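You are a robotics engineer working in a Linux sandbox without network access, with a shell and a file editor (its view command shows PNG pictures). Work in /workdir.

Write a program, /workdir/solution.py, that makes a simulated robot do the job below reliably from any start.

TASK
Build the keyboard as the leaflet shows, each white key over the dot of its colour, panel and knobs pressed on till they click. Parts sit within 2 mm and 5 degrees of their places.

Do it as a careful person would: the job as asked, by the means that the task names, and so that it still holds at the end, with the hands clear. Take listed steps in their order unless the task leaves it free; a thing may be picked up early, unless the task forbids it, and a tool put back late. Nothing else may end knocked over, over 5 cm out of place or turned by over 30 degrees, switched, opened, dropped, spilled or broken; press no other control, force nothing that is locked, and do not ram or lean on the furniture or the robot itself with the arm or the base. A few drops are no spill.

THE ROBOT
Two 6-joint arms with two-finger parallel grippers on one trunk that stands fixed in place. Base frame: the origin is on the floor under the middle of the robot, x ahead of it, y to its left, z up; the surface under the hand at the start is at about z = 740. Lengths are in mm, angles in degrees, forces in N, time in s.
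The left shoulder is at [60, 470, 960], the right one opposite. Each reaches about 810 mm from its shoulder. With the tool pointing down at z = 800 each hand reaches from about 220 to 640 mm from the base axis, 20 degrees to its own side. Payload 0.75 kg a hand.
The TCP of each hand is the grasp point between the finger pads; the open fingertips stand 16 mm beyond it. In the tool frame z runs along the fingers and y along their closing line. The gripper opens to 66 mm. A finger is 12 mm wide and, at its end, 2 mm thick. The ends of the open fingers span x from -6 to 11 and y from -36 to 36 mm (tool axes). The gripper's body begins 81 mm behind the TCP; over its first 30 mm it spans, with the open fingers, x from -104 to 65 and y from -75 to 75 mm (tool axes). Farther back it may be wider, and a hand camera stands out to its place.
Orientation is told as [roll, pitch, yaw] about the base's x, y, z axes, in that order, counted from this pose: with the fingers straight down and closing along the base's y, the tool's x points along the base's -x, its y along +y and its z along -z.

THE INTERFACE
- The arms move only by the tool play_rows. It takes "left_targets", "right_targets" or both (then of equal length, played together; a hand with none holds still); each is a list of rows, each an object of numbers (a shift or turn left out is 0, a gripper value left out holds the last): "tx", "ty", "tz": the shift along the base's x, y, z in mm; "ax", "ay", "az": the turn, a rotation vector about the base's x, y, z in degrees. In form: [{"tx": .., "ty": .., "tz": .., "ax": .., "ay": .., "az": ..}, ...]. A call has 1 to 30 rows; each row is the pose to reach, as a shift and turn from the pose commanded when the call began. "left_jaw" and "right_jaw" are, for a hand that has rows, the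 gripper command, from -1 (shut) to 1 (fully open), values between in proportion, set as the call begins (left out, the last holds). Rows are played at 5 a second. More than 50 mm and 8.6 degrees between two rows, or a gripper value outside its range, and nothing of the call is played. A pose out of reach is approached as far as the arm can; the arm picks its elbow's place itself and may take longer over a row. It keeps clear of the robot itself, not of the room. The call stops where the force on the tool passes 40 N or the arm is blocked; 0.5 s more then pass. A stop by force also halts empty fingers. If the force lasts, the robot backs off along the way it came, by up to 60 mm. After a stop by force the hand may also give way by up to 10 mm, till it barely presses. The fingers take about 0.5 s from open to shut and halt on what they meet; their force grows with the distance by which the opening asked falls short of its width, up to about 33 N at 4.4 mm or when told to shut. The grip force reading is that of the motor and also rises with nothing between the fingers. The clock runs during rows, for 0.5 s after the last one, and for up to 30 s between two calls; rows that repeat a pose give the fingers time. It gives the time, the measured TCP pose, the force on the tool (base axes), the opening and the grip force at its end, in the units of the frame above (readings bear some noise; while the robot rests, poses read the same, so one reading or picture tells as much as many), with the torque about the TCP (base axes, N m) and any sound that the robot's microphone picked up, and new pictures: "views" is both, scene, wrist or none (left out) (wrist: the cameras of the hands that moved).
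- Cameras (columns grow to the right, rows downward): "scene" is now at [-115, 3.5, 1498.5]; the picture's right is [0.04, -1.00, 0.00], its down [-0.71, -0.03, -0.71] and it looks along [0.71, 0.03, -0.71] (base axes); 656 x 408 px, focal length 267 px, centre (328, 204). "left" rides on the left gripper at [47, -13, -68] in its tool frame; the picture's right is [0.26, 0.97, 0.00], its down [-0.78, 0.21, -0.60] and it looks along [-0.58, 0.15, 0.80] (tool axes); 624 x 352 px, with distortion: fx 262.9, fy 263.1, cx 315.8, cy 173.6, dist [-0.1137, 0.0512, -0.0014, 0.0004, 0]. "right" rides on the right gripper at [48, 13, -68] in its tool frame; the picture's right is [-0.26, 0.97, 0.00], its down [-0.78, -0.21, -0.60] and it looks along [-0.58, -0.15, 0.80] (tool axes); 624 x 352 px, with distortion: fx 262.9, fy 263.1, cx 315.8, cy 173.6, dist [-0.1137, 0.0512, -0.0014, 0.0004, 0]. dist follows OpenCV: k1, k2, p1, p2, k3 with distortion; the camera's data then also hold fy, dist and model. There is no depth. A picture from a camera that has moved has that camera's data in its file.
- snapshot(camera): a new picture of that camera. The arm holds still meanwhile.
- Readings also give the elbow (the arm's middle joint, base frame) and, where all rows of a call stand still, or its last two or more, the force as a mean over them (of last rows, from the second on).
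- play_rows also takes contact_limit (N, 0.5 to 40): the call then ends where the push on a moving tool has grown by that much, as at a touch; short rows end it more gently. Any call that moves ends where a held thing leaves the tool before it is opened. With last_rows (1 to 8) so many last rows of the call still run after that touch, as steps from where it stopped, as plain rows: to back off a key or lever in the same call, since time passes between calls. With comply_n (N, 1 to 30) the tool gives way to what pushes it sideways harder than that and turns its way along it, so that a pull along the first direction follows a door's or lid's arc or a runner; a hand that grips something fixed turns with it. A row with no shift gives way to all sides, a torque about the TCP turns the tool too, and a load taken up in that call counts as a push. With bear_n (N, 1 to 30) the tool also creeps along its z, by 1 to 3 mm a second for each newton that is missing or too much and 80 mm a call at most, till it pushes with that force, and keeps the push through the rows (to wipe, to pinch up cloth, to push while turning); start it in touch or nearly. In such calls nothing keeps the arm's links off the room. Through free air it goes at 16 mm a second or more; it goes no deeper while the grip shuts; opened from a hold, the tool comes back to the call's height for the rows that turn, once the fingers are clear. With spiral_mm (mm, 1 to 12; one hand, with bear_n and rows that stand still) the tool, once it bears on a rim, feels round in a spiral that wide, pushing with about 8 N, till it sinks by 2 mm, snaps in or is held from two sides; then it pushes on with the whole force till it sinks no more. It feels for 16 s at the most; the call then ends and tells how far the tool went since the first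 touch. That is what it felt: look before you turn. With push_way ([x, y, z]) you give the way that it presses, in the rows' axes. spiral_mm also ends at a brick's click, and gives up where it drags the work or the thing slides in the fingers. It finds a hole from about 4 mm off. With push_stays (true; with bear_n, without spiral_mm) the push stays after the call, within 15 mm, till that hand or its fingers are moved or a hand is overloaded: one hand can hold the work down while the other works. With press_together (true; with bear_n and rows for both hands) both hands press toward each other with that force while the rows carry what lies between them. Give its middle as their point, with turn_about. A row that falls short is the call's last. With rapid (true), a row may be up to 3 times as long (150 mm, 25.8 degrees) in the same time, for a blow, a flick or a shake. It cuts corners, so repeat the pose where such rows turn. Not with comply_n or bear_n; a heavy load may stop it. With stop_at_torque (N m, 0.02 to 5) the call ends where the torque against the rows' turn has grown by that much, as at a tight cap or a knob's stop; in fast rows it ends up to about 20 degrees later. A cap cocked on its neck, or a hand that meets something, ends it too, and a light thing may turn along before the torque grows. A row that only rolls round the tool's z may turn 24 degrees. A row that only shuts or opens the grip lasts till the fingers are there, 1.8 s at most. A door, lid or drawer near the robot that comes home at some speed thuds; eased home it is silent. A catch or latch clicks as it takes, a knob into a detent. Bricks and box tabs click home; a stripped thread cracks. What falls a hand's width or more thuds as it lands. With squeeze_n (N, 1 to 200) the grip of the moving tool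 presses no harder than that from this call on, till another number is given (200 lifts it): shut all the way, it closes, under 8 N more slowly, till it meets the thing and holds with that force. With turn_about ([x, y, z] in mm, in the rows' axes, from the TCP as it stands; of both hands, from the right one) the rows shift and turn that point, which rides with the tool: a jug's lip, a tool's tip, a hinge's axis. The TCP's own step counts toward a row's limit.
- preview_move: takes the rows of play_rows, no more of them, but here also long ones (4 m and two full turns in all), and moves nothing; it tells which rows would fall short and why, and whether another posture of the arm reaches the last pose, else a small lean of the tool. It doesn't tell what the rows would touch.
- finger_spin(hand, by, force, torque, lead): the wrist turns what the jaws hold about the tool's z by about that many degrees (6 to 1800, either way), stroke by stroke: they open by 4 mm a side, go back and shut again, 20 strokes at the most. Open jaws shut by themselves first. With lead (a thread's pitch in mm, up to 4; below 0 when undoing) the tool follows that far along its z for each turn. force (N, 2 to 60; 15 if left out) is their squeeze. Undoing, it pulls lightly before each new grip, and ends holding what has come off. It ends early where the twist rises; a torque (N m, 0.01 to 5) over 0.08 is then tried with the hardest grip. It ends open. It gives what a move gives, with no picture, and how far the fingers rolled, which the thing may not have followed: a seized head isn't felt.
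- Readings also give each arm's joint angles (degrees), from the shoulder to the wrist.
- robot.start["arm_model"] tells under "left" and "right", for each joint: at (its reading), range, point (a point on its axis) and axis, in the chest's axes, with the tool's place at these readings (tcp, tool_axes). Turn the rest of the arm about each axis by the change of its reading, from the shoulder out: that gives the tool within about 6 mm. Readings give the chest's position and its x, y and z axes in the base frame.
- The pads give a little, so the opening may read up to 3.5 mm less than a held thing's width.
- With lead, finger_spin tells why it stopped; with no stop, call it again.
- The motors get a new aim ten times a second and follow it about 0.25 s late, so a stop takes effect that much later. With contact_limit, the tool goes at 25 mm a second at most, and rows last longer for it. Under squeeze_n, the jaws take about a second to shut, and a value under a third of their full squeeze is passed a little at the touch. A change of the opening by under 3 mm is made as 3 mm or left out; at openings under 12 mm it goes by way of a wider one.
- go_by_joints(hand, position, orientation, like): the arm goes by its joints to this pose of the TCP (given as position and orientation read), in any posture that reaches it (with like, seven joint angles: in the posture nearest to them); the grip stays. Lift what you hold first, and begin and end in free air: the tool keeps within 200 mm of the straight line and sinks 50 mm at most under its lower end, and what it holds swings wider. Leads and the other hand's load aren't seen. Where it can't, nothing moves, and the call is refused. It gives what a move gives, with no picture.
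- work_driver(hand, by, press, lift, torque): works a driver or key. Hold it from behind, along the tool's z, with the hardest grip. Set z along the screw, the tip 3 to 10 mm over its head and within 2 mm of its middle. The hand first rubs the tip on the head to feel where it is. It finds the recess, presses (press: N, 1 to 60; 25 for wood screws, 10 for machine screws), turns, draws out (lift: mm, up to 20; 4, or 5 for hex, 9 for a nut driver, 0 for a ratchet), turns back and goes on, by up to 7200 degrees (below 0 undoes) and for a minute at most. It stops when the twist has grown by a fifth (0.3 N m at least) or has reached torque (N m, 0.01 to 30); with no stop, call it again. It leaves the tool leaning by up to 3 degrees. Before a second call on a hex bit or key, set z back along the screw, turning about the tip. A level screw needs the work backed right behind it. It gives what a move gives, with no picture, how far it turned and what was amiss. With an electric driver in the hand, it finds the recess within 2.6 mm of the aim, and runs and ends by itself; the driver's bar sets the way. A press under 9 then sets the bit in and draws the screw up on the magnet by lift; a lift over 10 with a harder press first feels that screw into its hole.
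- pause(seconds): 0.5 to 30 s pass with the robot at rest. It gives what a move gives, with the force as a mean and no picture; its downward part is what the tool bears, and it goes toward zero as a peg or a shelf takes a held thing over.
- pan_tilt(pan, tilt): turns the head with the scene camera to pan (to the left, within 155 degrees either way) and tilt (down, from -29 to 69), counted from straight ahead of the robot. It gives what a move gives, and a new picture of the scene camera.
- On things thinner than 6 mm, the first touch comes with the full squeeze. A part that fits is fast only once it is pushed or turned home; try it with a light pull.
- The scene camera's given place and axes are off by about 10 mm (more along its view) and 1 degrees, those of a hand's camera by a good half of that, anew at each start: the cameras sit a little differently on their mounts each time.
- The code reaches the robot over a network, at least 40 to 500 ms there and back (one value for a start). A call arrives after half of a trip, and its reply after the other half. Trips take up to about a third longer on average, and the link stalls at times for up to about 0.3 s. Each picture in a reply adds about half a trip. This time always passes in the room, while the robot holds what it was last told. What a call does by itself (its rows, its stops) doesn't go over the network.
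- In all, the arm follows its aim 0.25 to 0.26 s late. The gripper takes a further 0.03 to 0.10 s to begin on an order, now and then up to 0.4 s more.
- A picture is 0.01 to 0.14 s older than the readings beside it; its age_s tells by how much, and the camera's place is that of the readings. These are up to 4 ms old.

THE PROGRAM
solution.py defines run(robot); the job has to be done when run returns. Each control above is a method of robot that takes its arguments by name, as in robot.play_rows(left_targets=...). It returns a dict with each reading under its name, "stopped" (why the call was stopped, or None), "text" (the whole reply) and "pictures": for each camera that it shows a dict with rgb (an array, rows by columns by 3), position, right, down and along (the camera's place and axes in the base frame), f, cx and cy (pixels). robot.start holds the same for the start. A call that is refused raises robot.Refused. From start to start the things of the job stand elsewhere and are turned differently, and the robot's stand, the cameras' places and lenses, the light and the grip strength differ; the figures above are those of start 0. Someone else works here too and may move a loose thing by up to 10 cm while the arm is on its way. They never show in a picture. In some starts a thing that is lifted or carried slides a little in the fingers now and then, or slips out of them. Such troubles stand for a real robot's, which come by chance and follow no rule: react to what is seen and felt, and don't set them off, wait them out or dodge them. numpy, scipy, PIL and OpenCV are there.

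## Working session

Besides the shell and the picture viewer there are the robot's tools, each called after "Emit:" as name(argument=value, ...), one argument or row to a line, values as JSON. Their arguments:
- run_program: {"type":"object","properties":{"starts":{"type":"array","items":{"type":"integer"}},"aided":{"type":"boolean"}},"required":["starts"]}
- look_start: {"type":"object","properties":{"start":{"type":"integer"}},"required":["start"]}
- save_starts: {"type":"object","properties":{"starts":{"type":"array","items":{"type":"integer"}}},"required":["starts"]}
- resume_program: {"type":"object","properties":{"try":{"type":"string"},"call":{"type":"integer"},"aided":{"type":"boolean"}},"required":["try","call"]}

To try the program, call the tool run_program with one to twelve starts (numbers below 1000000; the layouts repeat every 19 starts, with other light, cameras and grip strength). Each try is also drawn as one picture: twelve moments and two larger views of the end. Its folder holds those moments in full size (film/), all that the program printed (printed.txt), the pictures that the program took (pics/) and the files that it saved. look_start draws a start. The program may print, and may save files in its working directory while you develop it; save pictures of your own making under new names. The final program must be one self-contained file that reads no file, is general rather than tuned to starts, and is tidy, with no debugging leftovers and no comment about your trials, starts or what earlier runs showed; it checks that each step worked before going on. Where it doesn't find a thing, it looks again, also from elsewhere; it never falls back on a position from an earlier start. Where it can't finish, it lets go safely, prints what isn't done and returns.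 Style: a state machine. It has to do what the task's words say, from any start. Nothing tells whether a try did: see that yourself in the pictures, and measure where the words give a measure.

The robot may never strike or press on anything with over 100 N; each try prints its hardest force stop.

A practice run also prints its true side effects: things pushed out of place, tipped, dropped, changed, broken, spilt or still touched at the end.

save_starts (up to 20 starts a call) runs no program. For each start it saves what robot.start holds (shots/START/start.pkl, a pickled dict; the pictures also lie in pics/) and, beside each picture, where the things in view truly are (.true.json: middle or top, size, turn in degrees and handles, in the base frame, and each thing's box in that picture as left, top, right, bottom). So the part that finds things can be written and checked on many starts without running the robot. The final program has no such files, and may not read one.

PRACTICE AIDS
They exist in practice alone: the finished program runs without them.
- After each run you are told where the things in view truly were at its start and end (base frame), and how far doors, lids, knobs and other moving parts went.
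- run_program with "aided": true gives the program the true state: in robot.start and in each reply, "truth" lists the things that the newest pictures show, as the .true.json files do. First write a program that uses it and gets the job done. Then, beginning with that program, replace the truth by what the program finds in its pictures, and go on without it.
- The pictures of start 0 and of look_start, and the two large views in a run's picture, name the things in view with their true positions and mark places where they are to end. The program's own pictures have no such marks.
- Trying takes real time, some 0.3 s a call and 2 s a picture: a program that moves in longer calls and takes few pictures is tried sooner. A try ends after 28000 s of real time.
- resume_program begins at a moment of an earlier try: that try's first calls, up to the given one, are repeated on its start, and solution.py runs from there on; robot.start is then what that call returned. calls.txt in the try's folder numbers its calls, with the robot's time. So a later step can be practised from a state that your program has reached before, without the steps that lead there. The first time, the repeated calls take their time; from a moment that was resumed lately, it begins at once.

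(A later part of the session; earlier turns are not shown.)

```bash
cd /workdir; cat src/20_shapes.py src/25_parts.py src/30_views.py src/50_calibration.py
```

```text
# ---------------------------------------------------------------- shapes

class Solid:
    """A convex prism over an anticlockwise outline, or a frustum from it up to a second one."""

    def __init__(self, outline, bottom, top, place=SAME, smooth=False, roof=None):
        n = len(outline)
        foot, roof = np.c_[outline, np.full(n, bottom)], np.c_[outline if roof is None else roof, np.full(n, top)]
        sides = np.cross(np.roll(foot, -1, 0) - foot, roof - foot)
        self.corners = apply(place, np.r_[foot, roof])
        self.normals = np.r_[sides / norm(sides)[:, None], [[0, 0, -1], [0, 0, 1]]] @ place[:3, :3].T
        self.offsets = (self.normals @ self.corners.T).max(1)
        self.edges = []
        for i in range(n):
            j = (i + 1) % n
            self.edges += [(i, j, i, n, False), (n + i, n + j, i, n + 1, False), (j, n + j, i, j, smooth)]

    def moved(self, pose):
        other = copy.copy(self)
        other.corners, other.normals = apply(pose, self.corners), self.normals @ pose[:3, :3].T
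        other.offsets = self.offsets + other.normals @ pose[:3, 3]
        return other

    def depth(self, points):
        """How far points lie inside (negative: outside)."""
        return (self.offsets - points @ self.normals.T).min(-1)

    def hides(self, points, eye):
        room = self.offsets - 0.15 - points @ self.normals.T
        rate = (eye - points) @ self.normals.T
        reach = room / np.where(np.abs(rate) < 1e-9, 1e-9, rate)
        enter = np.where(rate < 0, reach, 0).max(1)
        return np.maximum(enter, 0) < np.where(rate >= 0, reach, 1).min(1)


def rectangle(x0, x1, y0, y1):
    return [(x0, y0), (x1, y0), (x1, y1), (x0, y1)]


def box(x0, x1, y0, y1, z0, z1):
    return Solid(rectangle(x0, x1, y0, y1), z0, z1)


def circle(x, y, radius, count):
    angles = np.arange(count) * 2 * np.pi / count
    return np.c_[x + radius * np.cos(angles), y + radius * np.sin(angles)]


def cylinder(x, y, radius, z0, z1, place=SAME, count=24):
    return Solid(circle(x, y, radius * (1 + 3.3 / count ** 2), count), z0, z1, place, smooth=True)


def ring(x, y, z, radius, facing=1):
    """Edge samples of a flat round mark: point, tangent, the two faces' normals, smoothness."""
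    flat = circle(0, 0, 1, 16 if radius > 4 else 10)
    return [np.r_[x + radius * c, y + radius * s, z, -s * facing, c * facing, 0, 0, 0, facing, 0, 0, facing, 0] for c, s in flat]


class Shape:
    """A union of solids with samples along its creases. Tone: 1 for white, -1 for black, else 0."""

    def __init__(self, solids, marks=(), tone=0, step=3.0):
        self.solids, self.tone = solids, tone
        rows = []
        for solid in solids:
            for i, j, first, second, smooth in solid.edges:
                a, b = solid.corners[i], solid.corners[j]
                count = max(1, round(norm(b - a) / step))
                rest = np.r_[(b - a) / norm(b - a), solid.normals[first], solid.normals[second], smooth]
                rows += [np.r_[a + (b - a) * (k + 0.5) / count, rest] for k in range(count)]
        rows = np.array(rows)
        covered = [self.depth(rows[:, :3] + 0.1 * sign * (rows[:, 6:9] - rows[:, 9:12]) * (1 - rows[:, 12:])) > 0
                   for sign in (1, -1)]
        buried = self.depth(rows[:, :3] + 0.1 * (rows[:, 6:9] + rows[:, 9:12])) > 0
        rows = rows[~buried & ((covered[0] == covered[1]) | (rows[:, 12] > 0))]
        self.samples = np.array(list(rows) + [row for mark in marks for row in mark])
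        self.corners = np.concatenate([solid.corners for solid in solids])
        self.low, self.high = self.corners.min(0), self.corners.max(0)
        self.middle = (self.low + self.high) / 2

    def moved(self, pose):
        other = copy.copy(self)
        other.solids, other.corners = [solid.moved(pose) for solid in self.solids], apply(pose, self.corners)
        ways = self.samples[:, 3:12].reshape(-1, 3, 3) @ pose[:3, :3].T
        other.middle = apply(pose, self.middle)
        other.samples = np.c_[apply(pose, self.samples[:, :3]), ways.reshape(-1, 9), self.samples[:, 12]]
        return other

    def depth(self, points):
        return np.max([solid.depth(points) for solid in self.solids], 0)

    def hides(self, points, eye):
        return np.any([solid.hides(points, eye) for solid in self.solids], 0)


# ---------------------------------------------------------------- the kit
# The case's frame lies on its floor in the middle of the row of dots, x to the back, y to the left.
# Each part's frame has the same axes when the part is in its place.

TABLE_Z = 740.0
MAT_Z = 749.0
MAT_LEVEL = -10.5
RAIL_Z = 9.6
PIN_Z = 21.9
DECK_Z = 27.1
FRONT_PINS = [(3.5 - i) * 23.5 for i in range(8)]
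REAR_PINS = [86.95, 58.75, 30.55, 16.79, -10.07, -36.93, -63.79, -82.25]
BLACK_PINS = [72.85, 44.65, 3.36, -23.5, -50.36]
SHAFTS = [60.0, 0.0, -60.0]

CASE_WALLS = [box(-20.5, -15.7, -102.7, 148.8, 0, 11.4), box(-15.7, 148.7, -102.7, -95.8, 0, 27.1),
              box(-15.7, 84.1, 143.5, 148.8, 0, 15.0), box(-15.7, 84.1, 95.7, 101.7, 0, 23.3),
              box(84.1, 148.7, 95.7, 148.8, 0, 27.1), box(113.4, 148.7, -95.8, 95.7, 0, DECK_Z)]
CASE_BASE = box(-20.5, 148.7, -102.7, 148.8, -10.5, 0)
CASE = Shape([CASE_BASE] + CASE_WALLS
             + [box(x - 3.9, x + 3.9, -93.9, 93.9, 0, RAIL_Z) for x in (20, 44, 102)]
             + [box(x0, x1, y - 2.5, y + 2.5, 0, 28.5) for x0, x1 in ((21.5, 28.2), (39.2, 45.9)) for y in (111.3, 133.3)]
             + [cylinder(128, y, radius, DECK_Z, top, count=12) for y in SHAFTS for radius, top in ((4.5, 35), (3, 47.3))],
             [ring(0, y, 0, 7.4) for y in FRONT_PINS], step=4.0)
CASE_HULL = Shape([box(-20.5, 148.7, -102.7, 148.8, -10.5, 11.4), box(-15.7, 148.7, -102.7, 101.7, 11.4, DECK_Z),
                   box(20, 148.7, 101.7, 148.8, 11.4, DECK_Z)], step=50)
CASE_LAYERS = [(Shape([CASE_BASE]), -1), (Shape(CASE_WALLS), 1)]


def white_key(offset, tail):
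    return Shape([box(-34, 13.7, -11, 11, 0, 15.7), box(13.7, 91, offset - tail / 2, offset + tail / 2, 0, 15.7)],
                 [ring(-18.1, 0, 15.7, 7.45), ring(0, 0, 0, 1.9, -1), ring(82, offset, 0, 1.9, -1)], tone=1)


WHITE_KEYS = [white_key(rear - front, tail) for front, rear, tail in zip(FRONT_PINS, REAR_PINS, [12.6] * 3 + [11.95] * 4 + [22])]
BLACK_KEY = Shape([box(-9, 67, -5.9, 5.9, 0, 15.8),
                   Solid(rectangle(-8.8, 44.7, -5.75, 5.75), 15.8, 26.8, roof=rectangle(-3.1, 44.7, -5.3, 5.3))], step=2.0)
STRIP = Shape([box(-6.9, 6.9, -92, 92, 0, 5.9)], [ring(0, y, 5.9, 2.2) for y in (-86, 86)])
STRIP_CLOSE_UP = Shape(STRIP.solids, [ring(0, y, 5.9, 2.2) for y in (-86, 86)] + [ring(0, 12.75 * k, 8.55, 2.7) for k in range(-6, 7)])
PANEL = Shape([box(-36.7, 17.3, -93.4, 93.4, 0, 7.7)], [ring(0, y, 7.7, 4.6) for y in SHAFTS], tone=1)
KNOB = Shape([cylinder(0, 0, 9.6, 0, 15.6)], [ring(0, 0, 16.4, 7.2)], tone=-1, step=2.0)
WHEEL = Shape([cylinder(0, 0, 19.8, -6.7, 6.7, turn('x', 90), 32), cylinder(0, 0, 3, -14, 14, turn('x', 90), 12)], tone=-1)
# ---------------------------------------------------------------- pictures and model fitting

GLARE, GLARE_SPREAD = 0.2, 0.5


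class View:
    """An undistorted picture, its camera's pose and the pixels that the fingers leave free."""

    def __init__(self, picture, pose):
        self.pose, self.f = pose, picture['f']
        rgb = picture['rgb'].astype(np.float32)
        height, width = rgb.shape[:2]
        self.centre = np.array([picture['cx'], picture['cy']], float)
        self.free = np.ones((height, width), np.uint8)
        if 'dist' in picture:
            lens = np.array([[self.f, 0, picture['cx']], [0, picture['fy'], picture['cy']], [0, 0, 1]])
            self.centre += (20, 12)
            plain = np.array([[self.f, 0, self.centre[0]], [0, self.f, self.centre[1]], [0, 0, 1]])
            maps = cv2.initUndistortRectifyMap(lens, np.array(picture['dist'], float), None, plain,
                                               (width + 40, height + 24), cv2.CV_32FC1)
            rgb = cv2.remap(rgb, *maps, cv2.INTER_CUBIC, borderMode=cv2.BORDER_REPLICATE)
            self.free = cv2.remap(self.free, *maps, cv2.INTER_NEAREST)
        self.rgb = rgb
        self.free = cv2.erode(self.free, np.ones((5, 5), np.uint8), borderValue=0)
        self.inside = self.free.copy()

    def project(self, points):
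        local = apply(inv(self.pose), points)
        return self.f * local[..., :2] / np.maximum(local[..., 2:], 4.0) + self.centre

    def ground(self, pixels, height):
        """Where the rays through these pixels meet a level plane."""
        pixels = np.asarray(pixels, float)
        rays = ((pixels - self.centre) / self.f) @ self.pose[:3, :2].T + self.pose[:3, 2]
        return self.pose[:3, 3] + rays * (height - self.pose[2, 3]) / np.minimum(rays[..., 2:], -0.05)

    def is_free(self, pixels):
        column, row = np.round(pixels).astype(int).T
        return self.free[np.clip(row, 0, len(self.free) - 1), np.clip(column, 0, self.free.shape[1] - 1)] > 0

    def colours(self, pixels):
        pixels = pixels.astype(np.float32)
        return cv2.remap(self.rgb, pixels[..., 0], pixels[..., 1], cv2.INTER_CUBIC, borderMode=cv2.BORDER_REPLICATE)

    def paint(self, canvas, shape, pose, value=1, origin=(0, 0), top_only=False):
        for solid in shape.solids:
            corners = solid.corners
            if top_only:
                face = np.argmax(solid.normals @ pose[2, :3])
                corners = corners[corners @ solid.normals[face] > solid.offsets[face] - 0.1]
            fill_hull(canvas, self.project(apply(pose, corners)) - origin, value)
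        return canvas

    def visible(self, shape, pose, blockers=()):
        """The shape's edge samples in sight, and for each the way in space toward its brighter side."""
        eye = apply(inv(pose), self.pose[:3, 3])
        rows = shape.samples
        pixels = self.project(apply(pose, rows[:, :3]))
        rays = eye - rows[:, :3]
        rays /= norm(rays)[:, None]
        facing = np.stack([(rows[:, 6:9] * rays).sum(1), (rows[:, 9:12] * rays).sum(1)], 1)
        outline = facing.min(1) <= 0
        keep = np.where(rows[:, 12] > 0, outline & (facing.max(1) > 0), facing.max(1) > 0.12)
        keep &= self.is_free(pixels) & (np.abs((rows[:, 3:6] * rays).sum(1)) < 0.97)
        rows, facing, outline = rows[keep], facing[keep], outline[keep]
        keep = np.ones(len(rows), bool)
        for other, other_pose in [(shape, pose), *blockers]:
            into = inv(other_pose) @ pose
            if other.solids and len(rows):
                keep &= ~other.hides(apply(into, rows[:, :3]), apply(into, eye))
        rows, facing, outline = rows[keep], facing[keep], outline[keep]
        first, second = rows[:, 6:9], rows[:, 9:12]
        brighter = np.zeros((len(rows), 3))
        if shape.tone < 0:
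            brighter = (first + second) * (outline | (facing.min(1) < 0.12))[:, None]
        elif shape.tone > 0:
            up = pose[2, :3]
            for top, side, seen in ((first, second, facing[:, 0]), (second, first, facing[:, 1])):
                brighter -= side * ((top @ up > 0.8) & (side @ up < 0.5) & (seen > 0))[:, None]
        marks = (first == second).all(1)
        brighter[marks] = shape.tone * np.cross(rows[:, 3:6], first)[marks]
        return rows[:, :3], rows[:, 3:6], brighter

    def edges(self, shape, pose, window, blockers=()):
        """Looks for the shape's edges within a window: points, pixels found, normals, and weights with polarities."""
        points, tangents, brighter = self.visible(shape, pose, blockers)
        if not len(points):
            return points, np.zeros((0, 2)), np.zeros((0, 2)), np.zeros(0)
        pixels = self.project(apply(pose, points))
        along = self.project(apply(pose, points + 0.2 * tangents)) - pixels
        along /= norm(along)[:, None] + 1e-9
        across = along[:, ::-1] * (-1, 1)
        polarity = np.sign(((self.project(apply(pose, points + 0.2 * brighter)) - pixels) * across).sum(1))
        polarity *= norm(brighter) > 0
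        steps = np.arange(-window - 1.5, window + 1.51, 0.5)
        track = pixels[:, None] + steps[:, None] * across[:, None]
        profile = sum(self.colours(track + k * along[:, None]) for k in (-1, 0, 1)) / 3
        slope, light_slope = (np.where(polarity[:, None] == 0, norm(change), polarity[:, None] * change.sum(2) / 3 ** 0.5)
                              for change in (level[:, 2:] - level[:, :-2] for level in (profile, profile ** 2)))
        steps, index = steps[1:-1], np.arange(len(points))
        peak = slope[:, 2:-2] * (slope[:, 2:-2] >= np.maximum(slope[:, 1:-3], slope[:, 3:-1]))
        best = np.argmax(peak * np.exp(-0.5 * (steps[2:-2] / window) ** 2), 1)
        weight = np.clip((peak[index, best] - 5) / 15, 0, 1)
        best += 1 + np.argmax([light_slope[index, best + k] for k in (1, 2, 3)], 0)
        before, top, after = (light_slope[index, best + k] for k in (-1, 0, 1))
        offset = steps[best] + np.clip(0.25 * (before - after) / np.minimum(before - 2 * top + after, -1e-6), -0.4, 0.4)
        worth = np.where((polarity == 0) & (shape.tone != 0), 0.3, 1)
        return points, pixels + (offset + GLARE * polarity)[:, None] * across, across, np.c_[weight * worth, worth, polarity]


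def fill_hull(canvas, pixels, value):
    hull = cv2.convexHull(np.round(np.clip(pixels, -3e3, 3e3) * 16).astype(np.int32))
    cv2.fillConvexPoly(canvas, hull, value, cv2.LINE_8, 4)


class Fit:
    """A shape's pose fitted to the edges in some views, held loosely to a guess.

    Each sight is (view, shape, blockers). `spread` gives the guess's uncertainty in the shape's own frame.
    `share` is the part of the expected edges that was found in place and `count` their number; `ends` is
    that part among the edges that fix the shape lengthwise or sideways, whichever is less.
    """

    def __init__(self, sights, guess, spread, windows=(6, 4, 2.5, 2), start=None):
        self.pose = guess if start is None else start
        self.share, self.count, self.ends, self.information = 0.0, 0, 0.0, np.zeros((7, 7))
        hold, self.glare = 1 / np.r_[spread, GLARE_SPREAD] ** 2, 0.0
        for window in windows:
            found = [(view, *view.edges(shape, self.pose, window, blockers)) for view, shape, blockers in sights]
            found = [item for item in found if len(item[1])]
            if not found:
                return
            weight, worth, polarity = np.concatenate([item[4] for item in found]).T
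            for _ in range(4):
                error, slopes = (np.concatenate(part) for part in zip(*(self.misfit(*item[:4]) for item in found)))
                error, slopes = error - self.glare * polarity, np.c_[slopes, -polarity]
                trust = weight / (1 + (3 * error / window) ** 2) * 16 / window ** 2
                self.information = slopes.T @ (slopes * trust[:, None])
                pull = slopes.T @ (trust * error) + hold * np.r_[untwist(inv(guess) @ self.pose), self.glare]
                step = np.linalg.solve(self.information + np.diag(hold), pull)
                self.pose, self.glare = self.pose @ twist(-step), self.glare - step[6]
        weight = weight * np.exp(-0.5 * (error / 0.7) ** 2)
        bearing = slopes[:, :2] ** 2 / (slopes[:, :3] ** 2).sum(1, keepdims=True)
        self.count = weight.sum()
        self.share, self.ends = self.count / worth.sum(), (weight @ bearing / (worth @ bearing + 0.5)).min()

    @property
    def merit(self):
        return self.share * (self.ends + 0.5) * self.count ** 0.3

    def misfit(self, view, points, pixels, across):
        into = inv(view.pose) @ self.pose
        local = apply(into, points)
        depth = np.maximum(local[:, 2:], 4.0)
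        flat = local[:, :2] / depth
        error = ((view.f * flat + view.centre - pixels) * across).sum(1)
        slope = (view.f / depth * np.c_[across, -(across * flat).sum(1)]) @ into[:3, :3]
        return error, np.c_[slope, np.radians(np.cross(points, slope))]


def match(view, evidence, layers, poses, reach, margin=2, top_only=False):
    """Slides each pose's painted outline over a map of evidence: (score, moved pose), the best first."""
    results, shape = [], layers[0][0]
    for pose in poses:
        pixels = view.project(apply(pose, shape.corners))
        low, high = np.floor(pixels.min(0)).astype(int) - margin, np.ceil(pixels.max(0)).astype(int) + margin
        if (high - low).max() > 900:
            continue
        stamp = np.zeros((high - low)[::-1], np.float32)
        for layer, value in layers:
            view.paint(stamp, layer, pose, value, low, top_only)
        window = cv2.warpAffine(evidence, np.float32([[1, 0, reach - low[0]], [0, 1, reach - low[1]]]),
                                tuple(int(n) for n in high - low + 2 * reach), flags=cv2.INTER_NEAREST)
        _, score, _, place = cv2.minMaxLoc(cv2.matchTemplate(window, stamp, cv2.TM_CCORR))
        middle = apply(pose, shape.middle)
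        moved = view.ground(view.project(middle) + np.array(place) - reach, middle[2])
        results.append((score, shift(*(moved - middle)) @ pose))
    return sorted(results, key=lambda result: -result[0])


def best_fit(sights, guess, spread, scatter, tries, windows=(5, 3, 2, 2)):
    """The best of several fits that begin scattered about the guess."""
    random, middle = np.random.default_rng(0), shift(*sights[0][1].middle)
    starts = [guess @ middle @ twist(random.normal(size=6) * scatter * bool(k)) @ inv(middle) for k in range(tries)]
    return max((Fit(sights, guess, spread, windows, start) for start in starts), key=lambda fit: fit.merit)


# ---------------------------------------------------------------- calibration

def redness(view):
    red, green, blue = cv2.split(view.rgb)
    return (np.clip((red - 1.75 * np.maximum(green, blue) - 5) / 10, -1, 1) * view.free).astype(np.float32)


def spot_case(view):
    """The case's rough pose in a picture of the whole table, or None."""
    evidence = redness(view)
    _, _, stats, centres = cv2.connectedComponentsWithStats(cv2.dilate(np.uint8(evidence > 0), np.ones((5, 5))))
    found = []
    for centre in centres[1:][stats[1:, 4] > 150]:
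        x, y, _ = view.ground(centre, MAT_Z + 25)
        if 200 < x < 800 and abs(y) < 600:
            poses = [shift(x, y, MAT_Z + 10.5) @ turn('z', yaw) @ shift(-64, -23) for yaw in range(-40, 41, 5)]
            for reach in (30, 5):
                best = match(view, evidence, CASE_LAYERS, poses, reach, margin=12)[0]
                poses = [best[1] @ shift(64, 23) @ turn('z', yaw) @ shift(-64, -23) for yaw in range(-6, 7)]
            found += [best] if best[1][0, 3] > 250 else []
    score, pose = max(found, key=lambda result: result[0], default=(0, None))
    return pose if score > 500 * (view.f / 270) ** 2 else None


def fit_case_from_afar(view, guess):
    """Fits the case in a picture of a camera whose pose is known only roughly."""
    evidence = redness(view)
    for reach, yaws in ((90, range(-12, 13, 3)), (10, range(-3, 4))):
        poses = [guess @ shift(64, 23, z) @ turn('z', yaw) @ shift(-64, -23) for yaw in yaws for z in (-14, 0, 14)]
        guess = match(view, evidence, CASE_LAYERS, poses, reach, margin=12)[0][1]
    random, best = np.random.default_rng(0), None
    for attempt in range(14):
        start = guess @ shift(64, 23) @ twist(random.normal(size=6) * (3, 3, 5, 2.5, 2.5, 1) * bool(attempt)) @ shift(-64, -23)
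        fit = Fit([(view, CASE, ())], guess, (15, 15, 15, 5, 5, 5), (10, 7, 5, 3, 2, 2), start)
        best = fit if best is None or fit.count > best.count else best
        if best.share > 0.5 and attempt > 2:
            break
    return best


def fit_mount(arm, views):
    """Finds where the camera sits from the fingers' outlines. Tells whether it did."""
    for view in views:
        view.pose, view.free = MOUNTS[arm.side], view.inside
    sights = [(view, FingerOutline(view.width), ()) for view in views]
    random, best = np.random.default_rng(0), None
    for attempt in range(60):
        start = twist(random.normal(size=6) * (5, 4, 6, 0.3, 0.3, 0.3) * bool(attempt))
        fit = Fit(sights, SAME, (5, 5, 7, 1, 1, 1), (30, 20, 10, 5, 3, 2, 2), start)
        best = fit if best is None or fit.count > best.count else best
        if best.share > 0.7 and attempt > 5:
            break
    arm.mount = inv(best.pose) @ MOUNTS[arm.side]
    return best.share > 0.5


class Calibration:
    """Finds the case's pose and the errors of the joints' readings from the hand cameras' sights of the case."""
    SPREAD = np.r_[30, 30, 1.0, 0.1, 0.1, 3, np.tile(np.r_[[2.5] * 6, 0.8, 0.5, 0.8, 0.3, 0.3, 0.3], 2)]

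    def __init__(self, arms, case):
        self.arms, self.guess, self.case = arms, case, case
        self.values, self.sights = np.zeros(30), []

    def add(self, arm, view, fit):
        floor = np.diag(np.array([0.3, 0.3, 0.3, 0.07, 0.07, 0.07]) ** 2)
        spread = 2 * np.linalg.inv(fit.information[:6, :6] + 1e-4 * np.eye(6)) + floor
        self.sights.append((arm, view.joints, inv(view.pose) @ fit.pose, np.linalg.inv(np.linalg.cholesky(spread))))

    def misfit(self, values):
        self.case = self.guess @ twist(values[:6])
        for arm, own in zip(self.arms, values[6:].reshape(2, 12)):
            arm.offsets, arm.seat = own[:6], twist(own[6:])
        errors = [weight @ untwist(inv(arm.tool_at(q) @ arm.mount @ seen) @ self.case) for arm, q, seen, weight in self.sights]
        return np.r_[np.ravel(errors), values / self.SPREAD]

    def solve(self):
        self.values = least_squares(self.misfit, self.values, loss='soft_l1', f_scale=2, max_nfev=25).x
        return self.misfit(self.values)[:6 * len(self.sights)].reshape(-1, 6)
```

```bash
cd /workdir; cat src/60_finding.py
```

```text
# ---------------------------------------------------------------- finding the loose parts

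# How much of the red, green and blue light each key's dot takes away.
DOTS = [(0.28, 1.18, 1.29), (0.06, 0.49, 0.95), (0.03, 0.14, 0.85), (0.87, 0.49, 0.89),
        (1.07, 0.40, 0.42), (1.02, 0.79, 0.38), (0.63, 0.97, 0.43), (0.01, 0.26, 0.19)]
PALE = WHITE_KEYS + [STRIP, PANEL]
TIPPED = {BLACK_KEY: (90, -90), WHEEL: (68, -68), KNOB: (90,), STRIP: (), PANEL: (),
          **{key: (25, -25, 90, -90, 180) for key in WHITE_KEYS}}
FLOORS = {STRIP: (8, 0), PANEL: (8, 0), WHEEL: (1.5,)}
SPIN_AXIS = {KNOB: 2, WHEEL: 1}


class Thing:
    """A part that was seen. `sure` is false for a white key whose dot has not been read."""

    def __init__(self, shape, pose, quality, sure=True, distance=0.0, square=True):
        self.shape, self.pose, self.quality, self.sure = shape, squared(shape, pose) if square else pose, quality, sure
        self.rank = quality + 0.2 * sure - distance / 1500

    @property
    def middle(self):
        return apply(self.pose, self.shape.middle)

    @property
    def bottom(self):
        return apply(self.pose, self.shape.corners)[:, 2].min()

    @property
    def on_stand(self):
        return self.shape in (STRIP, PANEL, WHEEL) and self.pose[2, 2] > 0.98 and self.bottom > MAT_Z + (-3 if self.shape is WHEEL else 4)

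    def overlaps(self, other):
        core = self.shape.middle + np.linspace(-0.4, 0.4, 21)[:, None] * (self.shape.high - self.shape.low) * longest(self.shape)
        return (other.shape.depth(apply(inv(other.pose) @ self.pose, core)) > -2).mean() > 0.25


def longest(shape):
    return np.eye(3)[np.argmax(shape.high - shape.low)]


def squared(shape, pose):
    """Of the poses in which a symmetric part looks the same, the plainest."""
    if shape in (STRIP, WHEEL) and pose[1, 1] < 0:
        pose = pose @ turn('z', 180)
    if shape is WHEEL:
        return pose @ turn('y', np.degrees(np.arctan2(pose[2, 0], pose[2, 2])))
    if shape is KNOB:
        way = pose[0, :2] if abs(pose[2, 2]) > 0.8 else (pose[2, 1], -pose[2, 0])
        return pose @ turn('z', heading(way))
    return pose


def resting(shape, axes, x, y, floor):
    """The pose with these axes whose middle is over a point and whose lowest corner is on a floor."""
    middle = apply(axes, shape.middle)
    return shift(x - middle[0], y - middle[1], floor - apply(axes, shape.corners)[:, 2].min()) @ axes


def freedom(shape, pose, across, height, tilt, yaw):
    """A spread that is given for level and upright ways, in the shape's own frame."""
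    upright = pose[2, :3] ** 2
    spread = np.r_[across ** (1 - upright) * height ** upright, tilt ** (1 - upright) * yaw ** upright]
    if shape in SPIN_AXIS:
        spread[3 + SPIN_AXIS[shape]] = 0.001
    if shape is STRIP:
        spread[4] = 0.1
    return spread


def dot_mismatch(view, shape, pose):
    """How unlike its own dot the colour at a white key's dot is (under 1: like it), or None if it isn't in sight."""
    dot, plain = (view.project(apply(pose, np.c_[circle(x, 0, 5.8, 16), np.full(16, 15.7)])) for x in (-18.1, 1.0))
    ray = apply(inv(pose), view.pose[:3, 3]) - (-18.1, 0, 15.7)
    if view.is_free(dot).mean() < 0.7 or ray[2] < 0.35 * norm(ray):
        return None
    white, colour = (np.median(view.colours(pixels[None])[0], 0) for pixels in (plain, dot[view.is_free(dot)]))
    taken, own = np.log(np.maximum(white, 1) / np.maximum(colour, 1)) + 1e-6, DOTS[WHITE_KEYS.index(shape)]
    return max(angle_between(taken, own) / 14, abs(np.log(norm(taken) / norm(own))) / 0.75)


class Search:
    """Finds parts in one view: light and dark patches are matched with outlines, then fitted edge by edge."""

    def __init__(self, view, known, area, floor=MAT_Z - 3):
        self.view, self.known, self.floor, self.hints = view, list(known), floor, []
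        self.scale = view.f / norm(view.ground(view.centre - (0, 50), floor) - view.pose[:3, 3])
        ground = view.ground(np.indices(view.free.shape)[::-1].transpose(1, 2, 0), floor + 8)
        self.open = view.free * area(ground) * (norm(ground - view.pose[:3, 3]) < 1.8 * (view.pose[2, 3] - floor))
        for shape, pose in self.known:
            self.cover(shape, pose)
        red, green, blue = cv2.split(cv2.GaussianBlur(view.rgb, (0, 0), 0.7).clip(8, 255))
        usual = np.median(green[self.open > 0]) if self.open.any() else 128
        around = cv2.medianBlur(np.uint8(np.where(self.open > 0, green, usual)), min(int(70 * self.scale), 120) * 2 + 1)
        contrast = np.log(green / around)
        warmth, greenness = np.log((red + 10) / (blue + 10)), np.log((green + 10) / np.sqrt((red + 10) * (blue + 10)))
        mat = (self.open > 0) & (np.abs(warmth) < 0.2) & (np.abs(contrast) < 0.1)
        warmth -= np.median(warmth[mat]) if mat.sum() > 2000 else 0
        grey = np.minimum((0.32 - np.abs(warmth - 0.03)) / 0.06, (0.11 - np.abs(greenness - 0.02)) / 0.03)
        self.light = np.minimum((contrast - 0.15) / 0.08, grey).clip(-1, 1).astype(np.float32)
        self.dark = np.minimum((-0.4 - contrast) / 0.3, grey + 1).clip(-1, 1).astype(np.float32)

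    def cover(self, shape, pose):
        self.open[cv2.dilate(self.view.paint(np.zeros_like(self.open), shape, pose), np.ones((5, 5))) > 0] = 0

    def patches(self, evidence):
        """The place and area of each patch that nothing known explains, the largest first."""
        solid = cv2.morphologyEx(np.uint8(evidence > 0) * self.open, cv2.MORPH_OPEN, np.ones((int(2.5 * self.scale) + 2,) * 2))
        count, labels, stats, centres = cv2.connectedComponentsWithStats(solid)
        for k in sorted(range(1, count), key=lambda k: -stats[k, 4]):
            place = self.view.ground(centres[k], self.floor + 15)
            away = place - self.view.pose[:3, 3]
            area = stats[k, 4] * (away @ self.view.pose[:3, 2]) ** 3 / self.view.f ** 2 / -away[2]
            if area > 90:
                yield place, area

    def outlines(self, shape, poses, reach):
        evidence = (self.light if shape in PALE else self.dark) * self.open
        return match(self.view, evidence, [(shape, 1)], poses, int(reach * self.scale) + 1, top_only=shape in PALE)

    def fill(self, shape, pose):
        """The part of the outline that is in sight, and the part of that which has the shape's tone."""
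        stamp = self.view.paint(np.zeros_like(self.open), shape, pose, top_only=shape in PALE) * self.open > 0
        pixels = self.view.project(apply(pose, shape.samples[:, :3]))
        seen = self.view.is_free(pixels).mean() * stamp.any()
        if shape is KNOB:
            evidence = np.maximum(self.light, self.dark) if (self.dark[stamp] > 0).sum() > 0.06 * stamp.sum() else self.dark
        else:
            evidence = self.light if shape in PALE else self.dark
        return seen, (evidence[stamp] > -0.5).sum() / (stamp.sum() + 1)

    def fit(self, shape, pose, tries=3):
        """The thing that a guess leads to. One view tells height and tilt only for the pale parts."""
        spread = freedom(shape, pose, 8, 6, 5, 5) if shape in PALE else freedom(shape, pose, 8, 0.1, 0.3, 5)
        near = [item for item in self.known if norm(apply(item[1], item[0].middle) - pose[:3, 3]) < 60 + norm(item[0].high - item[0].low)]
        fit = best_fit([(self.view, shape, near)], pose, spread, np.minimum(spread, (3, 1, 1, 2, 1, 1)), tries, (6, 4, 2.5, 2))
        seen, fill = self.fill(shape, fit.pose)
        quality, sure = (fit.share + fit.ends) / 2 * min(1, seen + 0.1) * min(1, fill / 0.7), True
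        if shape in WHITE_KEYS:
            mismatch = dot_mismatch(self.view, shape, fit.pose)
            sure = mismatch is not None and mismatch < 1
            quality *= 1 - 0.05 * mismatch if sure else 0.5 if fit.pose[2, 2] > 0.6 else 0.9
        thing = Thing(shape, fit.pose, quality, sure, norm(fit.pose[:3, 3] - self.view.pose[:3, 3]))
        thing.quality *= self.floor - 16 < thing.bottom < self.floor + 45
        return thing

    def explain(self, shapes, model, place, reach, turns, lift=0):
        """Finds where a model's outline fits near a place, then tries the shapes there, first level, then tipped."""
        poses = [resting(model, turn('z', yaw), *place[:2], self.floor + lift) for yaw in turns]
        score, pose = max(self.outlines(model, poses, reach), key=lambda result: result[0], default=(0, None))
        seen, fill = self.fill(model, pose) if score > 0 else (0, 0)
        if seen < 0.6 or fill < 0.5:
            return []
        middle, yaws = apply(pose, model.middle), heading(pose[:3, 0]) + np.linspace(-0.6, 0.6, 5) * turns.step
        things = []
        for rolls in ((0,), TIPPED[model]):
            guesses = []
            for shape, roll, back in itertools.product(shapes, rolls, (0, 180)):
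                poses = [resting(shape, turn('z', yaw + back) @ turn('x', roll), *middle[:2], self.floor + lift)
                         for yaw in yaws[::1 + (len(rolls) > 2)]]
                for score, pose in self.outlines(shape, poses, 12)[:1]:
                    mismatch = dot_mismatch(self.view, shape, pose) if shape in WHITE_KEYS else None
                    guesses.append((score * (1 if mismatch is None else 2 if mismatch < 1.5 else 0.8), shape, pose))
            guesses.sort(key=lambda guess: -guess[0])
            things += [self.fit(shape, pose) for _, shape, pose in guesses[:2 * len(rolls)]]
            if any(thing.quality > 0.7 for thing in things):
                break
        return things

    def light_things(self, place, area, shapes):
        things, whites = [], [shape for shape in shapes if shape in WHITE_KEYS]
        if KNOB in shapes and area < 300:
            things.append(self.fit(KNOB, resting(KNOB, SAME, *place[:2], self.floor)))
        if PANEL in shapes and area > 4000:
            things += self.explain([PANEL], PANEL, place, 50, range(0, 180, 5), 8)
        if whites and 500 < area and not any(thing.quality > 0.7 for thing in things):
            things += self.explain(whites, WHITE_KEYS[1], place, 40, range(0, 360, 7))
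        if STRIP in shapes and 500 < area and not any(thing.quality > 0.7 for thing in things):
            things += self.explain([STRIP], STRIP, place, 60, range(0, 180, 4), 8)
        return things

    def dark_things(self, place, area, shapes):
        things = []
        if BLACK_KEY in shapes and area > 200:
            things += self.explain([BLACK_KEY], BLACK_KEY, place, 30, range(0, 360, 10))
        if WHEEL in shapes and 300 < area < 3000 and not any(thing.quality > 0.7 for thing in things):
            things += self.explain([WHEEL], WHEEL, place, 15, range(0, 180, 10), 5)
        if KNOB in shapes and 150 < area < 600 and not any(thing.quality > 0.5 for thing in things):
            things += self.explain([KNOB], KNOB, place, 10, range(0, 180, 30))
        return things

    def find(self, shapes):
        """The things of these shapes. Patches left unexplained become hints."""
        found = []
        for evidence, explain in ((self.light, self.light_things), (self.dark, self.dark_things)):
            tried = []
            while len(tried) < 16:
                patch = next((patch for patch in self.patches(evidence) if all(norm(patch[0] - old) > 3 for old in tried)), None)
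                if patch is None:
                    break
                tried.append(patch[0])
                best = max(explain(*patch, shapes), key=lambda thing: thing.quality, default=None)
                if best is not None and best.quality > 0.5:
                    found.append(best)
                    self.known.append((best.shape, best.pose))
                    self.cover(best.shape, best.pose)
                else:
                    self.hints.append(patch)
        return found


class Bench:
    """What is known of the table: the case, the parts fitted to it, the loose parts and unexplained patches."""

    def __init__(self, case):
        self.case = self.mat = case
        self.fitted, self.things, self.hints, self.stands, self.failed = [], [], [], [], []
        self.missing = [STRIP, *WHITE_KEYS, *[BLACK_KEY] * 5, WHEEL, PANEL, *[KNOB] * 3]

    def area(self, points):
        points = apply(inv(self.mat), points)
        return (points[..., 0] > -165) & (points[..., 0] < 250) & (np.abs(points[..., 1]) < 600)

    def fixtures(self):
        return [(CASE_HULL, self.case)] + [(shape, self.case) for shape in self.fitted]

    def observe(self, view):
        """Brings the list of loose things up to date with a view."""
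        search = Search(view, self.fixtures(), self.area)
        pool, settled = [], []
        for thing in self.things:
            seen, fill = (0, 0) if self.holds(thing) else search.fill(thing.shape, thing.pose)
            again = [search.fit(thing.shape, thing.pose)] if seen > 0.6 else []
            pool += [other for other in again if other.quality > 0.5] + [thing] * int(seen < 0.5 or fill > 0.45)
            settled += [other for other in again if other.quality > 0.8 and other.sure]
        for thing in settled:
            search.cover(thing.shape, thing.pose)
        fresh = search.find(list(dict.fromkeys(self.missing)))
        self.things = []
        for thing in sorted(pool + fresh, key=lambda thing: -thing.rank):
            twins = sum(other.shape is thing.shape and other.sure for other in self.things)
            if twins < self.missing.count(thing.shape) + (not thing.sure) and not any(
                    thing.overlaps(other) or other.overlaps(thing) for other in self.things):
                self.things.append(thing)
        self.hints = [hint for hint in self.hints if all(norm(hint[0] - new[0]) > 25 for new in search.hints)] + search.hints

    def odd_places(self):
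        """Where the largest patches lie that belong to no known thing."""
        hints = [hint for hint in self.hints
                 if all(thing.shape.depth(apply(inv(thing.pose), hint[0])) < -15 for thing in self.things)]
        return [place for place, _ in sorted(hints, key=lambda hint: -hint[1])[:5]]

    def measure(self, thing, side, above):
        """Fixes a thing's pose from two views. Tells whether it was found in both."""
        shape, others = thing.shape, self.surroundings(self.case) + [
            (other.shape, other.pose) for other in self.things if other is not thing and norm(other.middle - thing.middle) < 130]
        spread, middle = freedom(shape, thing.pose, 6, 6, 5, 5), shift(*thing.middle)
        guesses = [thing.pose] + [middle @ turn('z', 180) @ inv(middle) @ thing.pose] * (shape in (BLACK_KEY, PANEL))
        fits = []
        for slides in ((0,), (-24, -12, 12, 24) * (shape not in SPIN_AXIS)):
            fits += [best_fit([(side, shape, others), (above, shape, others)], guess @ shift(*slide * longest(shape)),
                              spread, spread * 0.35, 6, (8, 5, 4, 3)) for guess in guesses for slide in slides]
            both = max(fits, key=lambda fit: fit.merit)
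            if both.ends > 0.4:
                break
        pose, exact = self.settled(shape, both.pose)
        spread = freedom(shape, pose, 3, *((0.1, 0.2) if exact else (0.7, 1)), 2)
        fits = [best_fit([(view, shape, others)], pose, spread, spread * 0.4, 4) for view in (side, above)]
        thing.pose = squared(shape, fits[1].pose)
        return min(fit.share for fit in fits) > 0.35 and norm(fits[0].pose[:3, 3] - fits[1].pose[:3, 3]) < 4

    def settled(self, shape, pose):
        """A pose that is nearly flat on the mat, the table or a stand, made exactly so; and whether it was."""
        local = inv(self.case) @ pose
        up = np.round(local[2, :3]) * (np.abs(local[2, :3]).max() > np.cos(np.radians(3.5 if shape in PALE else 6)))
        if up.any():
            axes = frame((0, 0, 0), Rotation.align_vectors([(0, 0, 1)], [local[:3, :3] @ up])[0].as_matrix() @ local[:3, :3])
            middle = apply(local, shape.middle)
            for floor in MAT_LEVEL + np.array(FLOORS.get(shape, (0, TABLE_Z - MAT_Z))):
                flat = resting(shape, axes, *middle[:2], floor)
                if abs(apply(flat, shape.middle)[2] - middle[2]) < 3.5:
                    return self.case @ flat, True
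        return pose, False

    def surroundings(self, case):
        return [(shape, case) for shape in (CASE, *self.fitted)]

    def fit_case(self, view, guess, others):
        """The case's pose in a close view, from its own edges and those of the parts on it; or None."""
        items = self.surroundings(guess)
        sights = [(view, shape, [item for item in items if item[0] is not shape] + others) for shape, _ in items]
        fit = best_fit(sights, guess, (3, 3, 3, 1, 1, 1), (1.5, 1.5, 1, 0.2, 0.2, 0.2), 3)
        return fit.pose if fit.share > 0.35 and fit.count > 40 else None

    def seated(self, view, shape, slot, guess):
        """Whether a view shows a part in its slot, and no other pose nearby explains the view much better."""
        case = self.fit_case(view, guess, [(shape, guess @ slot)])
        if case is None:
            return False
        sights = [(view, shape, self.surroundings(case))]
        tight = best_fit(sights, case @ slot, freedom(shape, slot, 0.5, 0.4, 0.3, 0.4), 0.3, 3, (3, 2, 2))
        free = best_fit(sights, shift(z=4) @ case @ slot, freedom(shape, slot, 0.5, 4, 2, 0.4), freedom(shape, slot, 0.3, 3, 1.5, 0.3), 10, (3, 2, 2))
        rise = seating(shape, inv(case @ slot) @ free.pose)[1]
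        self.verdict = tight.share, tight.count, free.merit / (tight.merit + 1e-6), seating(shape, inv(case @ slot) @ free.pose)
        return tight.share > (0.6 if shape in PALE else 0.28) and (free.merit < 1.25 * tight.merit or rise < 2)

    def move_case(self, seen):
        motion = untwist(inv(self.case) @ seen)
        self.case = self.case @ shift(*motion[:2]) @ turn('z', motion[5])

    def holds(self, thing):
        """Whether a thing lies in or on the case."""
        return CASE_BASE.depth(apply(inv(self.case), thing.middle) * (1, 1, 0) - (0, 0, 5)) > 0

    def take(self, thing):
        self.things.remove(thing)
        if thing.on_stand:
            self.stands.append((STANDS[thing.shape], thing.pose))

    def install(self, shape, slot):
        self.missing.remove(shape)
        self.fitted.append(shape.moved(slot))
```

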